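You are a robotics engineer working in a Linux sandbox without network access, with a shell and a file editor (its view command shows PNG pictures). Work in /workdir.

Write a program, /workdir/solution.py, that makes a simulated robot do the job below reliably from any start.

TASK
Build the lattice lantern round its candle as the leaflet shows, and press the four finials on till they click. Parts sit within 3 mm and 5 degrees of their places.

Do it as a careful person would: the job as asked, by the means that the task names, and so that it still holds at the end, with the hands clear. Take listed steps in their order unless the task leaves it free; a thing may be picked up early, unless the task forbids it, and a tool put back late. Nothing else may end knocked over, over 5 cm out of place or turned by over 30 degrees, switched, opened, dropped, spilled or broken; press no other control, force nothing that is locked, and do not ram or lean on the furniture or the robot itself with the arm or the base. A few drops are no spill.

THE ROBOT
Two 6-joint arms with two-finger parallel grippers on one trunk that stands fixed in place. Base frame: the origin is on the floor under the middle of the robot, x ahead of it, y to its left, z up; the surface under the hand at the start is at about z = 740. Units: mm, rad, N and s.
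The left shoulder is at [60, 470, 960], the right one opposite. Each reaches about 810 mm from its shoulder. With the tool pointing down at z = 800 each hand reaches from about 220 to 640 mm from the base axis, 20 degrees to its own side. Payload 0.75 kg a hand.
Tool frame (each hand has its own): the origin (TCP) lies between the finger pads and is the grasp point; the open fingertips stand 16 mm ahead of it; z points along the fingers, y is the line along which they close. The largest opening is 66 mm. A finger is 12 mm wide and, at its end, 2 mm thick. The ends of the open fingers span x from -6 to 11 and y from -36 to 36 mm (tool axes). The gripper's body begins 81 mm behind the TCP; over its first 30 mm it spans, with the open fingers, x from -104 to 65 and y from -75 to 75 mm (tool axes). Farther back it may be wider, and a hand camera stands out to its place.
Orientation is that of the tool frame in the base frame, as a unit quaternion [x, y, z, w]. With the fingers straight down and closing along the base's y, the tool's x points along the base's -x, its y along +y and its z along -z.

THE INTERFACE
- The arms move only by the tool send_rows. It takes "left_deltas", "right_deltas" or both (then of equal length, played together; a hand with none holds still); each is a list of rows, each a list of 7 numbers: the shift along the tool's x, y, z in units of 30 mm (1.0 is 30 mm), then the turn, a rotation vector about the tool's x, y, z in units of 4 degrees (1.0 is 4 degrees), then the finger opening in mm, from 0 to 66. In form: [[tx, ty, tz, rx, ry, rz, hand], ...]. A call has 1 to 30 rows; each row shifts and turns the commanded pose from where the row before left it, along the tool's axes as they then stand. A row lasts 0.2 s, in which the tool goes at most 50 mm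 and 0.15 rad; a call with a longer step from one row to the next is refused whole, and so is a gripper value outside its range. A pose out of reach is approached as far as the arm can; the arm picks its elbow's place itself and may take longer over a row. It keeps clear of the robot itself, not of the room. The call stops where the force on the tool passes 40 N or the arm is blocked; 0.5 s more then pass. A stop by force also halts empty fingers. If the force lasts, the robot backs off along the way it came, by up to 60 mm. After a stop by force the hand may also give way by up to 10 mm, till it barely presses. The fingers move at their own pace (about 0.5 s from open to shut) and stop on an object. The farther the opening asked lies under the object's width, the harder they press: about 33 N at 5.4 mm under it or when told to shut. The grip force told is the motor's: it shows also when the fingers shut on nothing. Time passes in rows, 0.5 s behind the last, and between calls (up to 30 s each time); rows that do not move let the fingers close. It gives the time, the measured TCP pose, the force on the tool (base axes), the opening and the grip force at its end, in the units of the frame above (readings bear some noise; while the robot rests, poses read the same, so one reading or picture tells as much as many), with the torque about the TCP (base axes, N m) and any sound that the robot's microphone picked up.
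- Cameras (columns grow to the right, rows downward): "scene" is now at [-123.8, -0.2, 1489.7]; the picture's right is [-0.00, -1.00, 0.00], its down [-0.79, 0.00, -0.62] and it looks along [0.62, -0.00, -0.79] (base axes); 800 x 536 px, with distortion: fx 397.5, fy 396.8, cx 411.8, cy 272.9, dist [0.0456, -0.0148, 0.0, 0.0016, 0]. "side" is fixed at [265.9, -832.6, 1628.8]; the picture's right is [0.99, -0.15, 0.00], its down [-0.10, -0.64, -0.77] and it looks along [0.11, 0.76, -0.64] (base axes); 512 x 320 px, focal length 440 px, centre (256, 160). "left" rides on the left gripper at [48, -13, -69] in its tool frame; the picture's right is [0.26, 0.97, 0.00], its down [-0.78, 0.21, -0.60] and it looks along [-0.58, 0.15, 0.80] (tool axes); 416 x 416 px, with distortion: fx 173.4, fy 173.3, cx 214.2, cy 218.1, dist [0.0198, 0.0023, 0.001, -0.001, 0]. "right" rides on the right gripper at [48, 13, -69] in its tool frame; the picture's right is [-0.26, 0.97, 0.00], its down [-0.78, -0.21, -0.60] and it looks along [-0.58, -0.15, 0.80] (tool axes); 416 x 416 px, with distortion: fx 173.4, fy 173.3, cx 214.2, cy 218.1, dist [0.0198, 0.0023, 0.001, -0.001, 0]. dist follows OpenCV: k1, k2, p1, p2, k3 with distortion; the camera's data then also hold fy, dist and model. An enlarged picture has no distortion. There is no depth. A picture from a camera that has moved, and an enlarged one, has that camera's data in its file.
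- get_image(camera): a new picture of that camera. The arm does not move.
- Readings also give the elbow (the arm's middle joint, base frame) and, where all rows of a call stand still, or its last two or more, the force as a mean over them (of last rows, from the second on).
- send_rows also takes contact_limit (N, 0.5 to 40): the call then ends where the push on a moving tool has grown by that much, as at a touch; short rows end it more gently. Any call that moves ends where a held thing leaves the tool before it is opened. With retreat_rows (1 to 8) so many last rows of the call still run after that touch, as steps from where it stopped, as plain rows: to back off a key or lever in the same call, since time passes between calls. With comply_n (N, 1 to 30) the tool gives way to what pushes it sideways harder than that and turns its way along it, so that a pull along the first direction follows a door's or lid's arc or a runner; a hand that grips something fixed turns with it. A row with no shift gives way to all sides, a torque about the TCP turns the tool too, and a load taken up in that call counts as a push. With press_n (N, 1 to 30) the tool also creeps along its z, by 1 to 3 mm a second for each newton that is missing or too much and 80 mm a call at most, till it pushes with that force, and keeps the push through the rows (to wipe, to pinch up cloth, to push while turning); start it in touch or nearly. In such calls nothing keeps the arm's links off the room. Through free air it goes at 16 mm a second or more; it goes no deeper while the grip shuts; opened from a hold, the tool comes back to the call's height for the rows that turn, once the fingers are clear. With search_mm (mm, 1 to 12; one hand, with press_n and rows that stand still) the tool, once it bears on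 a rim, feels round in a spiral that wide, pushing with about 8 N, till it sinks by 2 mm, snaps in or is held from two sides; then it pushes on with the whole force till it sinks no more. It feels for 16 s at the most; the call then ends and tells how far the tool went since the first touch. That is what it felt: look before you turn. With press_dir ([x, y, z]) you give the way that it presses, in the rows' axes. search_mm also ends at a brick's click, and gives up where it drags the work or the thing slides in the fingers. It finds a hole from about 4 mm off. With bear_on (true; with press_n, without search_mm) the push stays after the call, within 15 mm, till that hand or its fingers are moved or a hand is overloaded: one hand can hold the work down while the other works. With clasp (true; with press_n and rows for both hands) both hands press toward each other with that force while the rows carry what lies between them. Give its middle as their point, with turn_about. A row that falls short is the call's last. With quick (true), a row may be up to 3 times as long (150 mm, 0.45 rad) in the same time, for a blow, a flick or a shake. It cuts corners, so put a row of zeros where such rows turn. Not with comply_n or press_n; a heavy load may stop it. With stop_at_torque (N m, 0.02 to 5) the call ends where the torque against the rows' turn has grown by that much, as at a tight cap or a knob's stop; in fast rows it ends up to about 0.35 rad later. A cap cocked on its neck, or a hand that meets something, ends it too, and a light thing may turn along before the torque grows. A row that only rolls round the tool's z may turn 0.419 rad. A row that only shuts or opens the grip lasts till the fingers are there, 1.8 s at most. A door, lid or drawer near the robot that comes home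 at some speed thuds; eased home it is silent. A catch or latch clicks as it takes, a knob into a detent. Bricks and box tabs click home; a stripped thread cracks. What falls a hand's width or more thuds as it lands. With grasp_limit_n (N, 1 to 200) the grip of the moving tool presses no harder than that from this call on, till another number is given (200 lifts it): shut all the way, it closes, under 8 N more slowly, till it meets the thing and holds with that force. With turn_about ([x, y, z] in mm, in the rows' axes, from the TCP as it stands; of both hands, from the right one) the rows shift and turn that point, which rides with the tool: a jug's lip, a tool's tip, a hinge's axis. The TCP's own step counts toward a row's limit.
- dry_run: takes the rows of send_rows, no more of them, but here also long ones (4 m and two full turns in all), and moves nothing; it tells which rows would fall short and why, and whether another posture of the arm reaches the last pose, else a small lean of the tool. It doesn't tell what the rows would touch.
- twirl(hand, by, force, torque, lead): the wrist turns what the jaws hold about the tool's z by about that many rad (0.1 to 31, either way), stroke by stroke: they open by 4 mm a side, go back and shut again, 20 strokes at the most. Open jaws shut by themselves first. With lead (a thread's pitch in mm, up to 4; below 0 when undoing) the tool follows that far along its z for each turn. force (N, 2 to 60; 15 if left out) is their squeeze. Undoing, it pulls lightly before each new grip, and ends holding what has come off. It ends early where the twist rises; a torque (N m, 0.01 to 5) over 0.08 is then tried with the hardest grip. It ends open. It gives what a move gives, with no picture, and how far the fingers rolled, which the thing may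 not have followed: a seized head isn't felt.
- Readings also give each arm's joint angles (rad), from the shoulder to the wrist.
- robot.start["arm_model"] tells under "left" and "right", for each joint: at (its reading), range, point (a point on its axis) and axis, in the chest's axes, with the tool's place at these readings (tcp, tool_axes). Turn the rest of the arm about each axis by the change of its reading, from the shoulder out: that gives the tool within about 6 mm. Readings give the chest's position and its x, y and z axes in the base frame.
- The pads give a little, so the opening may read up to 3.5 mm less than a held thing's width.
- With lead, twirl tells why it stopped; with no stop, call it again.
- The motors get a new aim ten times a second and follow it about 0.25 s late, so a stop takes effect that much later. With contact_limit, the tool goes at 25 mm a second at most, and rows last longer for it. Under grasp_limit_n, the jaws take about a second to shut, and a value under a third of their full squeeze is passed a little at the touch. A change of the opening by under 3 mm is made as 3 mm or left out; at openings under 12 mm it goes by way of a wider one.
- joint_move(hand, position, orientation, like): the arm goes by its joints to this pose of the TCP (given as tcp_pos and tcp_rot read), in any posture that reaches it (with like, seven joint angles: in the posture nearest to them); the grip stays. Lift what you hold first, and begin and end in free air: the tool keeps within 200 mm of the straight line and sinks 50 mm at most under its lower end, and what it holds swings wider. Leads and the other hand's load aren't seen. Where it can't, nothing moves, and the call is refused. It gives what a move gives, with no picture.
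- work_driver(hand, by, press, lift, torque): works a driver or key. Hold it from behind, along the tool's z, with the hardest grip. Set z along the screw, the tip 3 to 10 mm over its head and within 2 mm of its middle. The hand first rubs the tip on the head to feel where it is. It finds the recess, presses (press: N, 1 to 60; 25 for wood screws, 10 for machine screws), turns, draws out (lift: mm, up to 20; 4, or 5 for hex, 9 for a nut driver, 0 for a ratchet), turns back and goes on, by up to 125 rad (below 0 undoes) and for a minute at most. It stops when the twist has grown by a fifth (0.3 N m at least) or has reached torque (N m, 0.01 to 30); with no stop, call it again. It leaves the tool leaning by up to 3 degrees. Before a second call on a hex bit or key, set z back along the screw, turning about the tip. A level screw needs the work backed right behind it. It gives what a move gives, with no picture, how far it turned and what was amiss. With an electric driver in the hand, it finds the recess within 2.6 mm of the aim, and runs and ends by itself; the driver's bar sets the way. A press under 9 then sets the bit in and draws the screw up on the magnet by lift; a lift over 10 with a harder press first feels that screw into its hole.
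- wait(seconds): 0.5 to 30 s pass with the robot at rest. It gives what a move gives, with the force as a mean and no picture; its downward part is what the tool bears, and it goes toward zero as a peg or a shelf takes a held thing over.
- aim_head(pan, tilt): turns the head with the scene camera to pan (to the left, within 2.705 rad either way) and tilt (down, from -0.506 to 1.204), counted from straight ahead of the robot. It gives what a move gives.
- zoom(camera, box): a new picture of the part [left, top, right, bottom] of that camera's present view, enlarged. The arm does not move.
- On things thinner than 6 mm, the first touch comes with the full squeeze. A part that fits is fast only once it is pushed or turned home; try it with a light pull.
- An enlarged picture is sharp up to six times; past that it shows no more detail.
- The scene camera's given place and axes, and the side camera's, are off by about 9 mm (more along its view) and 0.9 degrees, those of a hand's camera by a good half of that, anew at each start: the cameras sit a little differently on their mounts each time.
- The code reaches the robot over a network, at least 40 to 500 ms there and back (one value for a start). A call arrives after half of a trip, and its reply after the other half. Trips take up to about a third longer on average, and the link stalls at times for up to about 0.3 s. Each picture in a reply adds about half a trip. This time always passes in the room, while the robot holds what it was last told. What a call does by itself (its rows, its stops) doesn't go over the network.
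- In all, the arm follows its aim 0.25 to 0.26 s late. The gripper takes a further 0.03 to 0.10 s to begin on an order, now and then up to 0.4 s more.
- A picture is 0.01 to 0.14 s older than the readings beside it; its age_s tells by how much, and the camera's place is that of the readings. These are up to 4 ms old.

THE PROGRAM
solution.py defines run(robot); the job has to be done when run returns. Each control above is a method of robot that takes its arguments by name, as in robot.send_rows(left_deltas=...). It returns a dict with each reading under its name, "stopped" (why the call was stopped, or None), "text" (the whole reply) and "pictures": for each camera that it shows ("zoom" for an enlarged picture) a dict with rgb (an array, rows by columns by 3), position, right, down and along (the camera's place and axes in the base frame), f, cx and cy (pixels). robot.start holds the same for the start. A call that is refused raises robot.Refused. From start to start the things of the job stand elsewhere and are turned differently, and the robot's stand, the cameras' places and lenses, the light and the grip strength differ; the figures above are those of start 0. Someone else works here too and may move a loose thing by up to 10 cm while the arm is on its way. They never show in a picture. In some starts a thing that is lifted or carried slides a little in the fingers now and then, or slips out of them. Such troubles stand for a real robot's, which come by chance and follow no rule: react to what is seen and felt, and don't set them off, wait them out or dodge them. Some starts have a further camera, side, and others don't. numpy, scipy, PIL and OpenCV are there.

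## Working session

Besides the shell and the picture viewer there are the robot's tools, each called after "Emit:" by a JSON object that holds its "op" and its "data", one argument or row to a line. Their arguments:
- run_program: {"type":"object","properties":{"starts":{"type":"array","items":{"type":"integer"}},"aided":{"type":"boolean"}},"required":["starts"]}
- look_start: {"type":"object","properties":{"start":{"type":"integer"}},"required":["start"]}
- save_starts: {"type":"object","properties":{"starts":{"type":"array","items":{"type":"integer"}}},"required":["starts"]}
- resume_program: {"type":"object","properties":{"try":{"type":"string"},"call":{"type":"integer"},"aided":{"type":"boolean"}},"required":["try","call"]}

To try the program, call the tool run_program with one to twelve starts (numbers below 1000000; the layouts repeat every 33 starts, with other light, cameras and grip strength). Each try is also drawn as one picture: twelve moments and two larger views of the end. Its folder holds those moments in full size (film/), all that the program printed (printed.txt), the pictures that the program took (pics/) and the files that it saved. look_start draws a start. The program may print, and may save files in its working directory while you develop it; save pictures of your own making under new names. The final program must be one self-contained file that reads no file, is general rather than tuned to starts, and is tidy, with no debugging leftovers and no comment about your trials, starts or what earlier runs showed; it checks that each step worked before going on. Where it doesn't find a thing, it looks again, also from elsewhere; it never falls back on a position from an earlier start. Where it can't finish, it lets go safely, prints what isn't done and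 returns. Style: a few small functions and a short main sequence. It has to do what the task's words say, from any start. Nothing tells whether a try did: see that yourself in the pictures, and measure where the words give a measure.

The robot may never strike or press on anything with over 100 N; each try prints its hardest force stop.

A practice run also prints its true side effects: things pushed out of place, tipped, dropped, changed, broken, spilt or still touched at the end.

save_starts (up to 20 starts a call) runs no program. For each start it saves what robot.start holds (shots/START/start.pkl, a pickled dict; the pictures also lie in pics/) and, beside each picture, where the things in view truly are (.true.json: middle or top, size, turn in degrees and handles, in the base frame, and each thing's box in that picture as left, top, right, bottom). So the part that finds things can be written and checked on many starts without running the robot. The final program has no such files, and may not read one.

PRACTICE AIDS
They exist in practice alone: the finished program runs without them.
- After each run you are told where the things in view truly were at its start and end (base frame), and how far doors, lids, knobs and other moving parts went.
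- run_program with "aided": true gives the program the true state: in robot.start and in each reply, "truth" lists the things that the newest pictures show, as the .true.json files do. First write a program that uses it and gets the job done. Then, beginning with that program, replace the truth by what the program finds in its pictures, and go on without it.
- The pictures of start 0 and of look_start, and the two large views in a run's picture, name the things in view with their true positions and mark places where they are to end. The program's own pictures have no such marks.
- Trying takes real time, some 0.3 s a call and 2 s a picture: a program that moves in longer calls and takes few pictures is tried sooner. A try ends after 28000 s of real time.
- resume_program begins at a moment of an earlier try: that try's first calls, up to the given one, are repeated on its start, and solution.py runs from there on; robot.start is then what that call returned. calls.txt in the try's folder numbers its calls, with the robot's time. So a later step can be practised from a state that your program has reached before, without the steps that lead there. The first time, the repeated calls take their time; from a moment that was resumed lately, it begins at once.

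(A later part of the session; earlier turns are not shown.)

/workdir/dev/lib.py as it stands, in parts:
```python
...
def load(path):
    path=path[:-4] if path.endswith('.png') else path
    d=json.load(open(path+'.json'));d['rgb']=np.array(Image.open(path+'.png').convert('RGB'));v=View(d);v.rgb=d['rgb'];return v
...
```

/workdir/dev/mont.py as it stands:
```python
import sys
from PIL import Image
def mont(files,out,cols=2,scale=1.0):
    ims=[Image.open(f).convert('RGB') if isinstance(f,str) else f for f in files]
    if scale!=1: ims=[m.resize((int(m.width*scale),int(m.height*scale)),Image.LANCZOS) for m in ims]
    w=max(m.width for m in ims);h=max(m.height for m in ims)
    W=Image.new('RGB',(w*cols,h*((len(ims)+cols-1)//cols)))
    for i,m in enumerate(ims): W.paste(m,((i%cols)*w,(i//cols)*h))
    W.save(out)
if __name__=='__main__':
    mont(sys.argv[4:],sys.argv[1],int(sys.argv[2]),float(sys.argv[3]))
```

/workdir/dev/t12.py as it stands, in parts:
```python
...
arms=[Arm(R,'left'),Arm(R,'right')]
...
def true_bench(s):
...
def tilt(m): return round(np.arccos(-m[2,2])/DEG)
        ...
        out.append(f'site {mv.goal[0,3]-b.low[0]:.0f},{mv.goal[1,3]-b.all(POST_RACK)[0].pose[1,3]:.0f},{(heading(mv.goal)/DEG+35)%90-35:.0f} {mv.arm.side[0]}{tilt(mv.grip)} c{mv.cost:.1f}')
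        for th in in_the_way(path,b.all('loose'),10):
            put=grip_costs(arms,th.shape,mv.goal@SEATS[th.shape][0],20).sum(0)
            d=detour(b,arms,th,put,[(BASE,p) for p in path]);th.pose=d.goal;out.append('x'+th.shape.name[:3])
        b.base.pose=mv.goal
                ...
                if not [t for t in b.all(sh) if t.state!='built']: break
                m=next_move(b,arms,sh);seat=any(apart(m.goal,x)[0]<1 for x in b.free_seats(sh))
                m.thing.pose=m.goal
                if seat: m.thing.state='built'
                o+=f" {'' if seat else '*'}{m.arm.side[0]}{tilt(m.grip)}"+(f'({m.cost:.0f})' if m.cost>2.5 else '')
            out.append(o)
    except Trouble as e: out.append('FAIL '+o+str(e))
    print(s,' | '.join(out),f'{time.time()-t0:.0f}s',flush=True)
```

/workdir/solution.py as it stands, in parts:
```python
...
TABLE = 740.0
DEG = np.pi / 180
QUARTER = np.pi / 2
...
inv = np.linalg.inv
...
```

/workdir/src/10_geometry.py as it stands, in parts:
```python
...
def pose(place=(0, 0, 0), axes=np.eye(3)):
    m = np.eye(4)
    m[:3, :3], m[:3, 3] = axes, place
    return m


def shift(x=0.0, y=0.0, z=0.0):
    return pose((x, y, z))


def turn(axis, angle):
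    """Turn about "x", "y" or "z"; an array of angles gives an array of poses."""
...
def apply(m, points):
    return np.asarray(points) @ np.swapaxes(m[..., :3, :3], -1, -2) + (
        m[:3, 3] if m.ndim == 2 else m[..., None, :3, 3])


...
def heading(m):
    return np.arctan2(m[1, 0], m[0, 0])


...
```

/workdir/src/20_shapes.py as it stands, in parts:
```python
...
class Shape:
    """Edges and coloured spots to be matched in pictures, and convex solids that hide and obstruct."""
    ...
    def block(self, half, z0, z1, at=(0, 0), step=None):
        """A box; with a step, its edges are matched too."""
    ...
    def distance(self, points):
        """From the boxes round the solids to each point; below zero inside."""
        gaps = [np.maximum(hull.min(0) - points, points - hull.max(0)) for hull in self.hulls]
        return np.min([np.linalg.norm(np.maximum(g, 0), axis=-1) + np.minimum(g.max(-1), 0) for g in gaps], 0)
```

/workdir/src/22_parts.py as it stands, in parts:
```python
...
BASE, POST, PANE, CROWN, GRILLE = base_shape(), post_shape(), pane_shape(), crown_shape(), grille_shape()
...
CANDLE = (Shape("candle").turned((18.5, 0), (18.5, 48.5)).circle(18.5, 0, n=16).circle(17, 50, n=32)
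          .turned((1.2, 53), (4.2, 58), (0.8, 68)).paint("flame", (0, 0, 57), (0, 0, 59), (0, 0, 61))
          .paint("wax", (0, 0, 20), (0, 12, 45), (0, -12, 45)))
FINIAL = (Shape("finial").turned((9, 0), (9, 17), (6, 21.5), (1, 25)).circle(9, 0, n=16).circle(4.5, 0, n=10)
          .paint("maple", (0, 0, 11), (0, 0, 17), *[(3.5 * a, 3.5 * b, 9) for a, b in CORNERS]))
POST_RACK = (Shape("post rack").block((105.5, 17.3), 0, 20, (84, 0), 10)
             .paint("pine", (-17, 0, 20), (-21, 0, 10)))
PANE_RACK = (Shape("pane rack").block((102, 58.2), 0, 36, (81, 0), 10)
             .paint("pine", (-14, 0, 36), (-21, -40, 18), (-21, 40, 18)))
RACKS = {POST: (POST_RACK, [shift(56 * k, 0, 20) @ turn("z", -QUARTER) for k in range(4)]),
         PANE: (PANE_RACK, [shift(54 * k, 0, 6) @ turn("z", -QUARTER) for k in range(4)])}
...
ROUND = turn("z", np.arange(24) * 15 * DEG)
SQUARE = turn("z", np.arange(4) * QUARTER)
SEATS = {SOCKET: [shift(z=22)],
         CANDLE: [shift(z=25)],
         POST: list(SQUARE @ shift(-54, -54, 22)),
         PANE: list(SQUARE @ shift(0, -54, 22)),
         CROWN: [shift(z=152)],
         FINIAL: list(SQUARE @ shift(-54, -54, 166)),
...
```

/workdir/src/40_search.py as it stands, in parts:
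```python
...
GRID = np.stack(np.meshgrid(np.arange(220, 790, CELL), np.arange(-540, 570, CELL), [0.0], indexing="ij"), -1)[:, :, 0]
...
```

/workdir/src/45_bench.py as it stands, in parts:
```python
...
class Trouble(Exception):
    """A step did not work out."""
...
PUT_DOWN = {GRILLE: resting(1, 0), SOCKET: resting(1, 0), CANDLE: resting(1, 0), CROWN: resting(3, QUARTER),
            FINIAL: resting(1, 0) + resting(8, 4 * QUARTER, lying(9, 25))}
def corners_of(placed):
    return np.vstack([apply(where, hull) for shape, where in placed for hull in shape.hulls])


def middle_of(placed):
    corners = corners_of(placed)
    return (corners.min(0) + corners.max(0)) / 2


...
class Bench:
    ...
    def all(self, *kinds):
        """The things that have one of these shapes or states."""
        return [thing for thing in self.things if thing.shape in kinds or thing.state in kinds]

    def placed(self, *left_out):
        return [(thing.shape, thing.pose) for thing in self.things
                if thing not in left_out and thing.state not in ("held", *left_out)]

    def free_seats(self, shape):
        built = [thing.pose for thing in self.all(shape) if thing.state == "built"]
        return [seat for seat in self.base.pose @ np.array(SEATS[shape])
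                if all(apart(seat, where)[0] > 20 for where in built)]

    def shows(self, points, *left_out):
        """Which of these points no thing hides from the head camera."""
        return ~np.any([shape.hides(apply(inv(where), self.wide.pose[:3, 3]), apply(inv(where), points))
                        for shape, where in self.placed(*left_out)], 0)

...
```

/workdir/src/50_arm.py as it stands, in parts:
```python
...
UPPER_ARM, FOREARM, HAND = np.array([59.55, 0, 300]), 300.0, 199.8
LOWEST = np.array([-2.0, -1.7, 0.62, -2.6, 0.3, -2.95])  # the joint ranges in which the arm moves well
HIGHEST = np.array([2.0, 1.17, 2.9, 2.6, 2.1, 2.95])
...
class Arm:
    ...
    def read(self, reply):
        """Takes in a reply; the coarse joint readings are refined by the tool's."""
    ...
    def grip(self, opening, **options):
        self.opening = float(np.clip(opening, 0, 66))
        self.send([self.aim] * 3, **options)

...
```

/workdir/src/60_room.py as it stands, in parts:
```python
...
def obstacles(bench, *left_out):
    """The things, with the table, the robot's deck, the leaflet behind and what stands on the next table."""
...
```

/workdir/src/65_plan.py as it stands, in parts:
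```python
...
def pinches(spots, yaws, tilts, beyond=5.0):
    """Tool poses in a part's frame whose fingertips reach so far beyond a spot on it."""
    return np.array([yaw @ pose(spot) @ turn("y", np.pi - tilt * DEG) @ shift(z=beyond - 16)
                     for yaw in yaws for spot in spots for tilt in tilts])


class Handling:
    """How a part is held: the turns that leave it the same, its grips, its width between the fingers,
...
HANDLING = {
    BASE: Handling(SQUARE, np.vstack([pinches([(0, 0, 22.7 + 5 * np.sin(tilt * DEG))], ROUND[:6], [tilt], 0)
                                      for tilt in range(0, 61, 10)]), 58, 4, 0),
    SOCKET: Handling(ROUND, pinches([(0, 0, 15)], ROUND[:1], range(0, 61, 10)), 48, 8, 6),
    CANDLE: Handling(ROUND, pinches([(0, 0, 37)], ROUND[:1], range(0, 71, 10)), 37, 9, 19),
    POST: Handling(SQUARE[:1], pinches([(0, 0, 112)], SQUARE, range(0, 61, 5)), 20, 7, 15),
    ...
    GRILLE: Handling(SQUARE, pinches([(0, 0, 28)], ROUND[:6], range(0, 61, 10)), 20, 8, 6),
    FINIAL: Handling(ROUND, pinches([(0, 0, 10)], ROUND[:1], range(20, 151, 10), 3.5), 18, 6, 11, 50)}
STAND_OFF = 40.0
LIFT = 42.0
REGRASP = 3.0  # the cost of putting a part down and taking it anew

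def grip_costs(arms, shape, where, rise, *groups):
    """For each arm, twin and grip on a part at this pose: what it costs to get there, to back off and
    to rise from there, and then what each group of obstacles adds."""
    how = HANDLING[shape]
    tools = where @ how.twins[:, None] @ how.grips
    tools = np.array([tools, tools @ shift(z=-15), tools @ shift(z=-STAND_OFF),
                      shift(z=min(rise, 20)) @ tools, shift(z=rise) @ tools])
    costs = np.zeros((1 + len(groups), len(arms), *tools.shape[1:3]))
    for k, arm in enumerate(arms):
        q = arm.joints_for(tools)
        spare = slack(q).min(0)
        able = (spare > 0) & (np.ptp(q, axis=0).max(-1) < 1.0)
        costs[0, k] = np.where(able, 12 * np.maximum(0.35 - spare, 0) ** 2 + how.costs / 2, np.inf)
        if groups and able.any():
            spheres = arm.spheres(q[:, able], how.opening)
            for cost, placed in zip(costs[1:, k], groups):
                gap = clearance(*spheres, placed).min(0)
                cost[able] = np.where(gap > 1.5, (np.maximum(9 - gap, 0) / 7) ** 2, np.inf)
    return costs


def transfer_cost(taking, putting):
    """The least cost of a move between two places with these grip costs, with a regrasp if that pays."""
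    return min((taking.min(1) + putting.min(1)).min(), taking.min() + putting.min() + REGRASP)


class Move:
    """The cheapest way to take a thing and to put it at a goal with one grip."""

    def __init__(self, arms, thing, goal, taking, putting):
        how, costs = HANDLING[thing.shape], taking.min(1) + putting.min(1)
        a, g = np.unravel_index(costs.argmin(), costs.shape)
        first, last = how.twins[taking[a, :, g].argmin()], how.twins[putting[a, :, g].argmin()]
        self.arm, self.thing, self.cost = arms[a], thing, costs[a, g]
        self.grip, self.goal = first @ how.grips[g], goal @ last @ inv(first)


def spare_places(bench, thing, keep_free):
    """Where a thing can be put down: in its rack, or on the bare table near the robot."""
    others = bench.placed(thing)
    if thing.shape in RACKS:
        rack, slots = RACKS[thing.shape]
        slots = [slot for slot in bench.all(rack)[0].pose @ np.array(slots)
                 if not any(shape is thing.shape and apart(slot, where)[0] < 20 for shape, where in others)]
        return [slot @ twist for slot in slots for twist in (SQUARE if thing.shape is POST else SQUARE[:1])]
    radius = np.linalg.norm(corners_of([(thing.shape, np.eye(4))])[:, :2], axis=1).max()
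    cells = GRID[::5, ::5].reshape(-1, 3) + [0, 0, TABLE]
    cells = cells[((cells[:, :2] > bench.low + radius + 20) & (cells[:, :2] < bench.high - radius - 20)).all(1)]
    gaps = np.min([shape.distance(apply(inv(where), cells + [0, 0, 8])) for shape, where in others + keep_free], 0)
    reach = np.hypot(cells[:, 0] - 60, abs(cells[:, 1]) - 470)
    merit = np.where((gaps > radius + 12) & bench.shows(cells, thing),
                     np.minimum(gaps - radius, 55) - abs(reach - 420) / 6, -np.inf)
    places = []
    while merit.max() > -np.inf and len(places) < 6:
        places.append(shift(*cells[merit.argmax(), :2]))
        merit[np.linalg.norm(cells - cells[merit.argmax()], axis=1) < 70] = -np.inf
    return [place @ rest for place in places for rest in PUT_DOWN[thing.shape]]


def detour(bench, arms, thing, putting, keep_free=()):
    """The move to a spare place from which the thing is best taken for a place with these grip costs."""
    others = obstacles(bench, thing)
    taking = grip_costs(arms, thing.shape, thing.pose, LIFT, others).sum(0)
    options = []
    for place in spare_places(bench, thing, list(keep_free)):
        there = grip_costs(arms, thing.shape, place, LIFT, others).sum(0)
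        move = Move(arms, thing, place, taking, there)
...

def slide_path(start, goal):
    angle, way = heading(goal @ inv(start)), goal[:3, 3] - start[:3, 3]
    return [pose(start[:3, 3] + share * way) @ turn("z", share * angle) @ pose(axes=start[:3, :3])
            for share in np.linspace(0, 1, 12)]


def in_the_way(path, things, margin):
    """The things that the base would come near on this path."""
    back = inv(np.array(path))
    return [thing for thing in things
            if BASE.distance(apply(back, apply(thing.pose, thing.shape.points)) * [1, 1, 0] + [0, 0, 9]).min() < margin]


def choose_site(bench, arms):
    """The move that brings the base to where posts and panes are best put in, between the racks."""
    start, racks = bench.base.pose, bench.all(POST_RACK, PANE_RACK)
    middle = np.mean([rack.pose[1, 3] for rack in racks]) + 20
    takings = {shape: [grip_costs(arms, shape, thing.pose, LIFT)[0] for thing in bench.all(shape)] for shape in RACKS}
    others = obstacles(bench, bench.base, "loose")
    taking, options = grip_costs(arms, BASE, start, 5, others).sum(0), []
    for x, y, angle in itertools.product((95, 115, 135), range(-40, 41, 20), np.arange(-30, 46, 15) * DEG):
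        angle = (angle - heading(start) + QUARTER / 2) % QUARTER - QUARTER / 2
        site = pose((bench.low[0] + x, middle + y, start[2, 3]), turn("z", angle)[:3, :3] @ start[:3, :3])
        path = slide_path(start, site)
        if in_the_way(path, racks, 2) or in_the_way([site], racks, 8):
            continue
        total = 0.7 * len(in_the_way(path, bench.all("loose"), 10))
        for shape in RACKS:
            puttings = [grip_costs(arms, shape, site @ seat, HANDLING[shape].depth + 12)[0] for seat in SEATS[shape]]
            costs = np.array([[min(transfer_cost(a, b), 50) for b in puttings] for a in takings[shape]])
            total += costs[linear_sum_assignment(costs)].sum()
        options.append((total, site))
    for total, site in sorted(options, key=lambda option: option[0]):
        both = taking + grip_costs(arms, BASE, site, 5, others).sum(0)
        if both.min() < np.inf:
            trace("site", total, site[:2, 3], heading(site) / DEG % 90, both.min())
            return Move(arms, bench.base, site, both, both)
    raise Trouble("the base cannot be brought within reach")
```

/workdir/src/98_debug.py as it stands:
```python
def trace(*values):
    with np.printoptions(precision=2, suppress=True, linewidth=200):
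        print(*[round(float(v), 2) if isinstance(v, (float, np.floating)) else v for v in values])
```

```bash
cd /workdir/dev; cat > t13.py <<'E'
from t12 import *
lib.trace=lambda *a:None
for s in range(33):
    b=true_bench(s)
    b.things=[t for t in b.things if t.shape in(FINIAL,POST_RACK,PANE_RACK) or (s==29 and t.shape is CANDLE)]
    for th in b.all(FINIAL,CANDLE):
        ob=obstacles(b,th)
        c=grip_costs(arms,th.shape,th.pose,LIFT,ob[:-2],ob[-2:-1],ob[-1:])
        if c.sum(0).min()>4: print(s,th.shape.name,middle_of([(th.shape,th.pose)])[:2],round(heading(th.pose@turn('y',-QUARTER))/DEG),'ik',c[0].min().round(1),'+things',(c[0]+c[1]).min().round(1),'+room',(c[0]+c[2]).min().round(1),'+leaflet',(c[0]+c[3]).min().round(1))
E
python t13.py; grep -n "true" /workdir/runs/009_start33/* -l
```

```text
1 finial [ 571.75 -284.25] -154 ik 0.0 +things 0.0 +room inf +leaflet 0.0
5 finial [376.3   99.71] 136 ik 0.0 +things 0.1 +room inf +leaflet 0.0
7 finial [619.3  -76.74] -142 ik 0.7 +things 1.9 +room inf +leaflet 0.7
9 finial [667.03 -91.97] 14 ik 2.9 +things 3.4 +room 4.2 +leaflet 2.9
11 finial [ 594.37 -243.63] -110 ik 0.0 +things 1.7 +room 0.6 +leaflet 0.0
13 finial [ 614.71 -278.23] 35 ik 0.7 +things 1.2 +room 1.3 +leaflet 0.8
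14 finial [ 316.63 -294.37] -156 ik 0.0 +things 0.0 +room inf +leaflet 0.0
17 finial [ 633.76 -260.7 ] -54 ik 0.3 +things 0.3 +room inf +leaflet 0.4
17 finial [ 448.65 -254.65] -5 ik 0.1 +things inf +room 0.5 +leaflet 0.1
19 finial [ 528.69 -314.69] 155 ik 0.0 +things 0.2 +room 0.5 +leaflet 0.0
20 finial [353.24 -71.24] -79 ik 0.0 +things 0.3 +room 0.5 +leaflet 0.0
21 finial [ 675.44 -328.56] 82 ik 0.4 +things 0.6 +room inf +leaflet 0.4
21 finial [ 405.9 -214.1] 74 ik 0.0 +things 0.5 +room 0.5 +leaflet 0.0
22 finial [ 629.3  -163.27] 141 ik 0.3 +things 1.4 +room inf +leaflet 0.3
23 finial [ 540.37 -272.63] -160 ik 0.0 +things 0.1 +room inf +leaflet 0.0
26 finial [ 576.83 -325.17] -168 ik 0.0 +things 0.0 +room inf +leaflet 0.0
28 finial [ 402.75 -277.25] -154 ik 0.0 +things 0.0 +room inf +leaflet 0.0
30 finial [632. -87.] 150 ik 0.8 +things inf +room inf +leaflet 0.8
32 finial [ 615.71 -170.3 ] 48 ik 1.1 +things 2.4 +room 2.0 +leaflet 1.1
32 finial [ 685.28 -260.3 ] 131 ik 0.4 +things 0.6 +room inf +leaflet 0.4grep: /workdir/runs/009_start33/film: Is a directory
grep: /workdir/runs/009_start33/pics: Is a directory
```

```bash
cd /workdir; python - <<'E'
p='/workdir/src/65_plan.py';s=open(p).read()
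a=s.index('def transfer_cost');b=s.index('def slide_path')
s=s[:a]+'''class Move:
    """The cheapest way to take a thing and to put it at a goal with one grip."""

    def __init__(self, arms, thing, goal, taking, putting):
        how, costs = HANDLING[thing.shape], taking.min(1) + putting.min(1)
        a, g = np.unravel_index(costs.argmin(), costs.shape)
        first, last = how.twins[taking[a, :, g].argmin()], how.twins[putting[a, :, g].argmin()]
        self.arm, self.thing, self.cost = arms[a], thing, costs[a, g]
        self.grip, self.goal = first @ how.grips[g], goal @ last @ inv(first)


def spare_places(bench, shape, keep_free):
    """Where a part can be put down: in its rack, or on the bare table near the robot."""
    if shape in RACKS:
        rack, slots = RACKS[shape]
        return [bench.all(rack)[0].pose @ slot @ twist for slot in slots for twist in SQUARE[:4 if shape is POST else 1]]
    radius = np.linalg.norm(corners_of([(shape, np.eye(4))])[:, :2], axis=1).max()
    cells = GRID[::5, ::5].reshape(-1, 3) + [0, 0, TABLE + 8]
    cells = cells[((cells[:, :2] > bench.low + radius + 20) & (cells[:, :2] < bench.high - radius - 20)).all(1)]
    gaps = np.min([other.distance(apply(inv(where), cells)) for other, where in [*bench.placed(), *keep_free]], 0)
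    reach = np.hypot(cells[:, 0] - 60, abs(cells[:, 1]) - 470)
    merit = np.where((gaps > radius + 12) & bench.shows(cells),
                     np.minimum(gaps - radius, 55) - abs(reach - 420) / 6, -np.inf)
    places = []
    while merit.max() > -np.inf and len(places) < 5:
        places.append(shift(*cells[merit.argmax(), :2]))
        merit[np.linalg.norm(cells - cells[merit.argmax()], axis=1) < 70] = -np.inf
    return [place @ rest for place in places for rest in PUT_DOWN[shape]]


def next_move(bench, arms, parts, seats, keep_free=()):
    """The first move of the cheapest order in which like parts get to their seats, directly or by way of
    a spare place. With something to keep free, it is the move to a spare place."""
    shape, places = parts[0].shape, [part.pose for part in parts] + seats
    starts, ends = frozenset(range(len(parts))), frozenset(range(len(parts), len(places)))
    groups = [obstacles(bench, *parts)] + [[(shape, place)] for place in places]
    places += spare_places(bench, shape, keep_free)

    @functools.lru_cache(None)
    def costs_at(k):
        return grip_costs(arms, shape, places[k], HANDLING[shape].depth + 12 if k in ends else LIFT, *groups)

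    @functools.lru_cache(None)
    def among(k, others):
        taken = any(np.linalg.norm((places[k] - places[i])[:3, 3]) < 15 for i in others)
        return costs_at(k)[[0, 1] + [2 + i for i in others]].sum(0) + (np.inf if taken else 0)

    @functools.lru_cache(None)
    def leg(i, j, others):
        return (among(i, others).min(1) + among(j, others).min(1)).min()

    @functools.lru_cache(None)
    def cheapest(filled):
        orders = []
        for i, j in itertools.product(filled & starts, ends - filled):
            others = filled - {i}
            ways = [(np.inf if keep_free else leg(i, j, others), j)]
            if ways[0][0] > REGRASP + 1:
                ways += [(leg(i, k, others) + min(leg(k, j, others), 20 if keep_free else np.inf) + REGRASP, k)
                         for k in range(len(groups) - 1, len(places))]
            cost, first = min(ways)
            orders.append((min(cost, 50 + len(filled & starts)) + cheapest(others | {j})[0], i, first))
        return min(orders, default=(0,))

    total, i, j = cheapest(starts)
    move = Move(arms, parts[i], places[j], among(i, starts - {i}), among(j, starts - {i}))
    trace("plan", shape.name, total, i, j - len(parts), move.cost, move.arm.side, np.arccos(-move.grip[2, 2]) / DEG)
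    if move.cost == np.inf:
        raise Trouble(f"no hand can move the {shape.name}")
    return move


'''+s[b:]
s=s.replace('''            costs = np.array([[min(transfer_cost(a, b), 50) for b in puttings] for a in takings[shape]])
''','''            costs = np.array([[min((a.min(1) + b.min(1)).min(), a.min() + b.min() + 2 * REGRASP, 50)
                               for b in puttings] for a in takings[shape]])
''')
s=s.replace('''REGRASP = 3.0 ''','''REGRASP = 2.0 ''')
s=s.replace('''    FINIAL: Handling(ROUND, pinches([(0, 0, 10)], ROUND[:1], range(20, 151, 10), 3.5), 18, 6, 11, 50)}''',
'''    FINIAL: Handling(ROUND, np.vstack([pinches([(0, 0, 10)], ROUND[:1], range(20, 141, 10), 3.0),
                                       pinches([(0, 0, 10)], ROUND[:1], range(80, 141, 15), 3.0) @ SQUARE[2],
                                       pinches([(0, 0, 12.5)], ROUND[:1], [90], 4.0) @ SQUARE[1::2]]), 18, 7, 11, 50)}''')
s=s.replace("gap > 1.5,","gap > 1,")
open(p,'w').write(s)
p='/workdir/dev/t12.py';s=open(p).read()
s=s.replace('''            put=grip_costs(arms,th.shape,mv.goal@SEATS[th.shape][0],20).sum(0)
            d=detour(b,arms,th,put,[(BASE,p) for p in path]);''','''            o='clear '
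            d=next_move(b,arms,[th],[mv.goal@SEATS[th.shape][0]],[(BASE,p) for p in path]);''')
s=s.replace("m=next_move(b,arms,sh);","m=next_move(b,arms,[t for t in b.all(sh) if t.state!='built'],b.free_seats(sh));")
s=s.replace("""{tilt(m.grip)}"+(""","""{tilt(m.grip)}{'e' if abs(m.grip[2,1])>.9 else 'f' if m.grip[2,0]>.1 else ''}"+(""")
s=s.replace("            out.append(o)\n","            if sh in(POST,PANE,FINIAL) or '(' in o or '*' in o: out.append(o)\n")
open(p,'w').write(s)
E
cd dev; export OMP_NUM_THREADS=1 OPENBLAS_NUM_THREADS=1; python t13.py; (python t12.py $(seq 0 16) > o1.txt 2>&1 &  python t12.py $(seq 17 32) > o2.txt 2>&1; wait); cat o1.txt o2.txt | sed 's/ | / |/g'
```

```text
7 finial [619.3  -76.74] -142 ik 0.7 +things 1.8 +room inf +leaflet 0.7
9 finial [667.03 -91.97] 14 ik 2.8 +things 3.4 +room 4.1 +leaflet 2.8
13 finial [ 614.71 -278.23] 35 ik 0.7 +things 1.2 +room 1.2 +leaflet 0.8
30 finial [632. -87.] 150 ik 0.8 +things inf +room 1.9 +leaflet 0.8
32 finial [ 615.71 -170.3 ] 48 ik 1.1 +things 2.2 +room 1.7 +leaflet 1.1
0 site 95,-142,0 l30 c0.8 |xsoc |xfin |pos: l10 l10 l10 l15 |pan: l35 r56(3) r49 r35 |FAIL fin: r80f l80fno hand can move the finial 21s
1 site 95,-142,15 l30 c0.8 |xsoc |xcan |pos: l20 l10 l10 l20 |pan: r35 r7 r7 r35 |fin: r80f r70 r60 12s
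2 site 115,-122,15 l30 c1.4 |xsoc |pos: l20 l10 l10 l20 |pan: r42 r14 r42 r14 |FAIL fin: r50 *r90 r50no hand can move the finial 27s
3 site 95,-122,0 r40 c3.2 |xsoc |pos: l10 l45 *l15 l45 l40 |pan: r28 r7 r42 r7 |fin: r95f(4) r70 r70 15s
4 site 95,-102,0 r30 c0.8 |xfin |pos: l10 *l15 l40 l35 l40 |pan: r35 r14 r49 r14 |fin: r70 r95f(5) r70 21s
5 site 135,-182,0 l20 c0.1 |xfin |pos: l10 l20 l10 l10 |pan: r42 r35 l28 r28 |FAIL fin: r60 l60no hand can move the finial 22s
6 site 95,-142,15 r30 c0.8 |xsoc |xfin |pos: l20 l10 l10 l20 |pan: r35 r7 r7 r35 |fin: *r110f(3) r50 r60 r50 16s
7 site 95,-182,0 l10 c0.0 |xsoc |pos: l10 l10 l10 l10 |pan: r21 r28 l42 r42 |FAIL fin: r80 r80(3)no hand can move the finial 17s
8 site 115,-182,0 l20 c0.4 |xfin |pos: l10 l25 l10 l10 |pan: l42 r35 r14 r14 |fin: r50 r50 r60 9s
9 site 95,-122,0 r30 c0.6 |xgri |xfin |xfin |pos: l10 l45 *l15 l45 l40 |pan: r28 r7 r42 r7 |fin: r50 *r140(7) r80f r60 24s
10 site 95,-122,0 r40 c2.7 |xfin |xfin |pos: l10 l45 *l15 l45 l40 |pan: r28 r7 r42 r7 |fin: r50 r80f r50 22s
11 site 95,-142,15 r40 c1.9 |xsoc |xcan |pos: l20 l10 l10 l20 |pan: r7 r7 r35 r35 |fin: *r90e r50 r60 *r90e r50 25s
12 site 95,-182,15 l20 c0.1 |pos: l20 l10 l10 l10 |pan: r35 r7 r7 r35 |fin: l50 *r110f(3) r50 *r90e r50 24s
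13 site 95,-102,0 r30 c0.8 |xsoc |pos: r35 r20 l30 l40 |pan: r7 r7 r21 r14 |FAIL fin: r60 *r90e(3) r50no hand can move the finial 23s
14 site 95,-162,0 r20 c0.3 |xsoc |pos: r35 r25 l30 l40 |pan: r7 r7 r7 r7 |fin: r50 r50 r95f(3) 18s
15 site 95,-122,15 r30 c1.8 |pos: l20 l10 l40 l30 |pan: r49 r42 r21 r21 |fin: r50 r50 r60 5s
16 site 95,-162,0 r20 c0.4 |xsoc |xfin |pos: r35 r25 l30 l40 |pan: r7 r7 r7 r7 |fin: l60 r60 r50 11s
17 site 95,-142,15 l30 c2.3 |xsoc |pos: l20 l10 l10 l20 |pan: r35 r7 r7 r35 |fin: *r90e r50 *r90e r50 r60 23s
18 site 95,-122,15 l30 c1.0 |xsoc |pos: l15 l10 l10 l20 |pan: r14 r14 r42 r42 |fin: *r90e r50 r80f *r90e r50 27s
19 site 95,-162,-15 r40 c2.1 |xsoc |xfin |pos: l10 *l15 r45 l40 l45 |pan: r7 r7 r14 r42 |fin: *r110f(4) r50 r95f(3) r70 27s
20 site 95,-182,0 l10 c0.0 |xcan |pos: l10 l10 l10 l10 |pan: r28 l42 r21 r42 |fin: *r90e r50 r50 r50 11s
21 site 95,-122,0 r30 c1.4 |xsoc |xfin |pos: l10 l45 *l15 l45 l40 |pan: r28 r7 r42 r7 |fin: r95f(5) *r90e r50 r50 19s
22 site 95,-142,15 r30 c0.8 |xcan |pos: l20 l10 l10 l20 |pan: r7 r7 r35 r35 |fin: r60 *r90e(3) r50 r60 17s
23 site 95,-162,15 l40 c1.7 |xsoc |xfin |pos: l25 l15 l10 l20 |pan: r7 r7 r28 r28 |fin: r50 r80f r60 20s
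24 site 95,-182,0 l20 c0.2 |xsoc |xcan |pos: l10 l10 l10 l10 |pan: r21 r28 l42 r42 |fin: r60 *r110(4) r50 r50 15s
25 site 95,-142,15 l30 c1.0 |xsoc |xfin |pos: l20 l10 l10 l20 |pan: r7 r7 r35 r35 |fin: r50 r80f r60 19s
26 site 95,-122,0 r30 c1.4 |xcan |pos: l10 l45 *l15 l45 l40 |pan: r28 r7 r42 r7 |fin: r80f *r90e r50 r95f(4) 24s
27 site 95,-142,15 r20 c0.6 |pos: l20 l10 l10 l20 |pan: r35 r7 r7 r35 |fin: r50 r60 *r90e r50 21s
28 site 95,-142,15 l30 c0.7 |xsoc |xcan |pos: l20 l10 l10 l20 |pan: r35 r7 r7 r35 |fin: r80f *r110f(3) r50 *r95f r50 27s
29 site 95,-102,0 r20 c0.2 |xgri |FAIL can:no hand can move the candle 2s
30 site 95,-142,15 l30 c0.8 |xsoc |xgri |xfin |pos: l20 l10 l10 l20 |pan: r35 r7 r7 r35 |FAIL fin: r80f r70no hand can move the finial 25s
31 site 95,-162,0 r30 c0.7 |xcan |pos: r35 r25 l30 l40 |pan: r7 r7 r7 r7 |fin: r60 r95f(3) r80f(3) 19s
32 site 95,-142,15 l40 c1.7 |xcan |pos: l20 l10 l10 l20 |pan: r7 r7 r35 r35 |FAIL fin: *r90e r50 r50no hand can move the finial 27s
```

```bash
cd /workdir/dev; python - <<'E'
p='t12.py';s=open(p).read()
s=s.replace("    except Trouble as e: out.append('FAIL '+o+str(e))","""    except Trouble as e:
        out.append('FAIL '+o)
        for th in [t for t in b.all(sh) if t.state!='built']:
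            ob=obstacles(b,th);c=grip_costs(arms,sh,th.pose,LIFT,*[[x] for x in ob])
            out.append(f'\\n  at {th.pose[:2,3]} ik {c[0].min():.1f} all {c.sum(0).min():.1f} '+' '.join(f'{x[0].name or k}:{(c[0]+ci).min():.1f}' for k,(x,ci) in enumerate(zip(ob,c[1:])) if (c[0]+ci).min()>c[0].min()+.2))
            out.append('kinds '+str(np.flatnonzero(np.isfinite(c.sum(0).min((0,1))))))
        out.append('seats '+str([grip_costs(arms,sh,x,23,obstacles(b)).sum(0).min().round(1) for x in b.free_seats(sh)])+str([p[:2,3] for p in spare_places(b,sh,[])[::9]]))""")
open(p,'w').write(s)
E
export OMP_NUM_THREADS=1 OPENBLAS_NUM_THREADS=1; (python t12.py 0 2 5 7 > o1.txt 2>&1 &  python t12.py 13 29 30 32 > o2.txt 2>&1; wait); cat o1.txt o2.txt | sed 's/.*FAIL/FAIL/; s/array//g; s/np.float64//g'
```

```text
FAIL fin: r80f l80f | 
  at [431.04   7.65] ik 0.1 all inf post:0.4 pane:1.6 pane:0.3 base:2.0 candle:0.6 crown:0.6 17:0.5 | kinds [] | seats [(0.5), (0.5)][([475., 405.]), ([ 430., -270.]), ([460., 330.]), ([ 385., -210.]), ([ 340., -150.])] 23s
FAIL fin: r50 *r90 r50 | 
  at [287.87 -60.02] ik 0.1 all inf post:0.5 base:1.5 17:0.5 | kinds [] | seats [(0.5), (0.5)][([430., 270.]), ([ 460., -345.]), ([460., 345.]), ([ 310., -135.]), ([295., 150.])] 28s
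FAIL fin: r60 l60 | 
  at [287.49  60.56] ik 0.0 all inf 17:0.7 | kinds [] | seats [(0.5), (0.5)][([475., 405.]), ([ 430., -270.]), ([ 295., -120.]), ([460., 330.]), ([ 385., -210.])] 23s
FAIL fin: r80 r80(3) | 
  at [626.85 -71.3 ] ik 0.7 all inf pane rack:1.7 17:inf | kinds [] | seats [(0.5), (0.5)][([475., 405.]), ([ 430., -270.]), ([ 295., -120.]), ([460., 330.]), ([ 385., -210.])] 18s
FAIL fin: r60 *r90e(3) r50 | 
  at [ 606.76 -283.17] ik 0.7 all inf pane rack:1.2 17:1.2 | kinds [] | seats [(0.5), (0.5)][([ 475., -405.]), ([430., 270.]), ([ 475., -480.]), ([445., 195.]), ([ 310., -195.])] 23s
FAIL can: | 
  at [617.   7.] ik 1.7 all inf post:2.9 post:inf | kinds [] | seats [(0.0)][([295., 150.])] 2s
FAIL fin: r80f r70 | 
  at [640.83 -91.25] ik 0.8 all inf pane rack:inf 17:1.9 | kinds [] | seats [(0.5), (0.5)][([ 460., -345.]), ([460., 345.]), ([295., 135.]), ([445., 270.]), ([ 310., -150.])] 26s
FAIL fin: *r90e r50 r50 | 
  at [ 609.64 -177.29] ik 1.1 all inf pane rack:2.2 17:1.7 | kinds [] | seats [(0.5), (0.5)][([ 460., -345.]), ([415., 240.]), ([475., 375.]), ([295., 135.]), ([ 310., -150.])] 28s
```

```bash
cd /workdir; sed -i 's/LOWEST = np.array(\[-2.0, -1.7, 0.62, -2.6, 0.3, -2.95\])/LOWEST = np.array([-2.0, -1.7, 0.52, -2.6, 0.15, -2.95])/' src/50_arm.py
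python - <<'E'
p='/workdir/src/65_plan.py';s=open(p).read()
s=s.replace("12 * np.maximum(0.35 - spare, 0) ** 2","12 * np.maximum(0.45 - spare, 0) ** 2")
s=s.replace('''def in_the_way(path, things, margin):
    """The things that the base would come near on this path."""
    back = inv(np.array(path))
    return [thing for thing in things
            if BASE.distance(apply(back, apply(thing.pose, thing.shape.points)) * [1, 1, 0] + [0, 0, 9]).min() < margin]
''','''def gap_to_base(path, thing):
    points = apply(inv(np.array(path)), apply(thing.pose, thing.shape.points))
    return BASE.distance(points * [1, 1, 0] + [0, 0, 9]).min()


def in_the_way(bench, path):
    """The loose things that the base would touch on this path, or that no hand could get at beside the lantern."""
    return [thing for thing in bench.all("loose") if gap_to_base(path, thing) < 8
            or gap_to_base(path[-1:], thing) < {FINIAL: 50, GRILLE: 25}.get(thing.shape, 12)]
''')
s=s.replace('''        if in_the_way(path, racks, 2) or in_the_way([site], racks, 8):''','''        if any(gap_to_base(path, rack) < 2 or gap_to_base([site], rack) < 8 for rack in racks):''')
s=s.replace('''len(in_the_way(path, bench.all("loose"), 10))''','''len(in_the_way(bench, path))''')
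s=s.replace("gaps > radius + 12","gaps > radius + 15")
open(p,'w').write(s)
p='/workdir/dev/t12.py';s=open(p).read()
s=s.replace("in_the_way(path,b.all('loose'),10)","in_the_way(b,path)").replace("[(BASE,p) for p in path])","[(BASE,p) for p in path]+[(Shape().block(110,0,22),path[-1])])")
open(p,'w').write(s)
E
cd dev; export OMP_NUM_THREADS=1 OPENBLAS_NUM_THREADS=1; (python t12.py 0 2 5 7 > o1.txt 2>&1 &  python t12.py 13 29 30 32 > o2.txt 2>&1; wait); cat o1.txt o2.txt | sed 's/array//g; s/np.float64//g; s/seats.*//'
```

```text
0 site 95,-162,0 l30 c1.5 | xsoc | xfin | xfin | pos: l10 l15 l10 l15 | pan: l49(3) r35 r56(3) r42 | fin: r80f l50 l50 15s
2 site 95,-142,15 l30 c2.1 | xsoc | xfin | pos: l20 l10 l10 l20 | pan: r7 r7 r35 r35 | fin: r50 r50 *r90e r50 27s
5 site 95,-182,0 l20 c0.3 | xfin | xfin | pos: l10 l10 l10 l10 | pan: l35 r21 r28 r35 | fin: l60 r70 l60 18s
7 site 95,-162,0 l10 c0.1 | xsoc | pos: l10 l10 l10 l10 | pan: r28 l28 r42 r35 | FAIL fin: r70 r80(3) | 
  at [626.85 -71.3 ] ik 1.3 all inf pane rack:2.6 17:inf | kinds [] | 
13 site 95,-162,0 r30 c1.8 | xsoc | xfin | xfin | pos: l30 r35 r25 l40 | pan: r7 r7 r7 r7 | FAIL fin: r50 r50 | 
  at [ 606.76 -283.17] ik 1.0 all inf pane rack:1.6 17:1.6 | kinds [] | 
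29 site 95,-102,0 r20 c0.7 | xgri | xfin | can: r50(3) | pos: l20 l10 l20 l30 | pan: r7 r21 r42 r7 | fin: r50 r60 r80f 24s
30 site 95,-142,15 l30 c1.7 | xsoc | xgri | xfin | pos: l10 l20 l20 l10 | pan: r35 r7 r7 r35 | FAIL fin: r50 r70(3) | 
  at [640.83 -91.25] ik 1.6 all inf pane rack:inf 17:2.7 | kinds [] | 
32 site 95,-142,15 l40 c2.6 | xcan | pos: l20 l10 l10 l20 | pan: r7 r7 r35 r35 | FAIL fin: *r90e(3) r50 r60 | 
  at [ 609.64 -177.29] ik 1.6 all inf pane rack:3.2 17:2.3 | kinds [] | 
```

```bash
cd /workdir/dev; python - <<'E'
from lib import *
ims=[]
for s in (7,13,30,32,19,9,0,5,29):
    v=load(f'/workdir/shots/{s}/pics/000_scene.png')
    ims.append(Image.fromarray(v.rgb).crop((200,50,640,350)))
mont(ims,'/workdir/pics/a.png',3,1.1)
E
```

```text
(no output)
```

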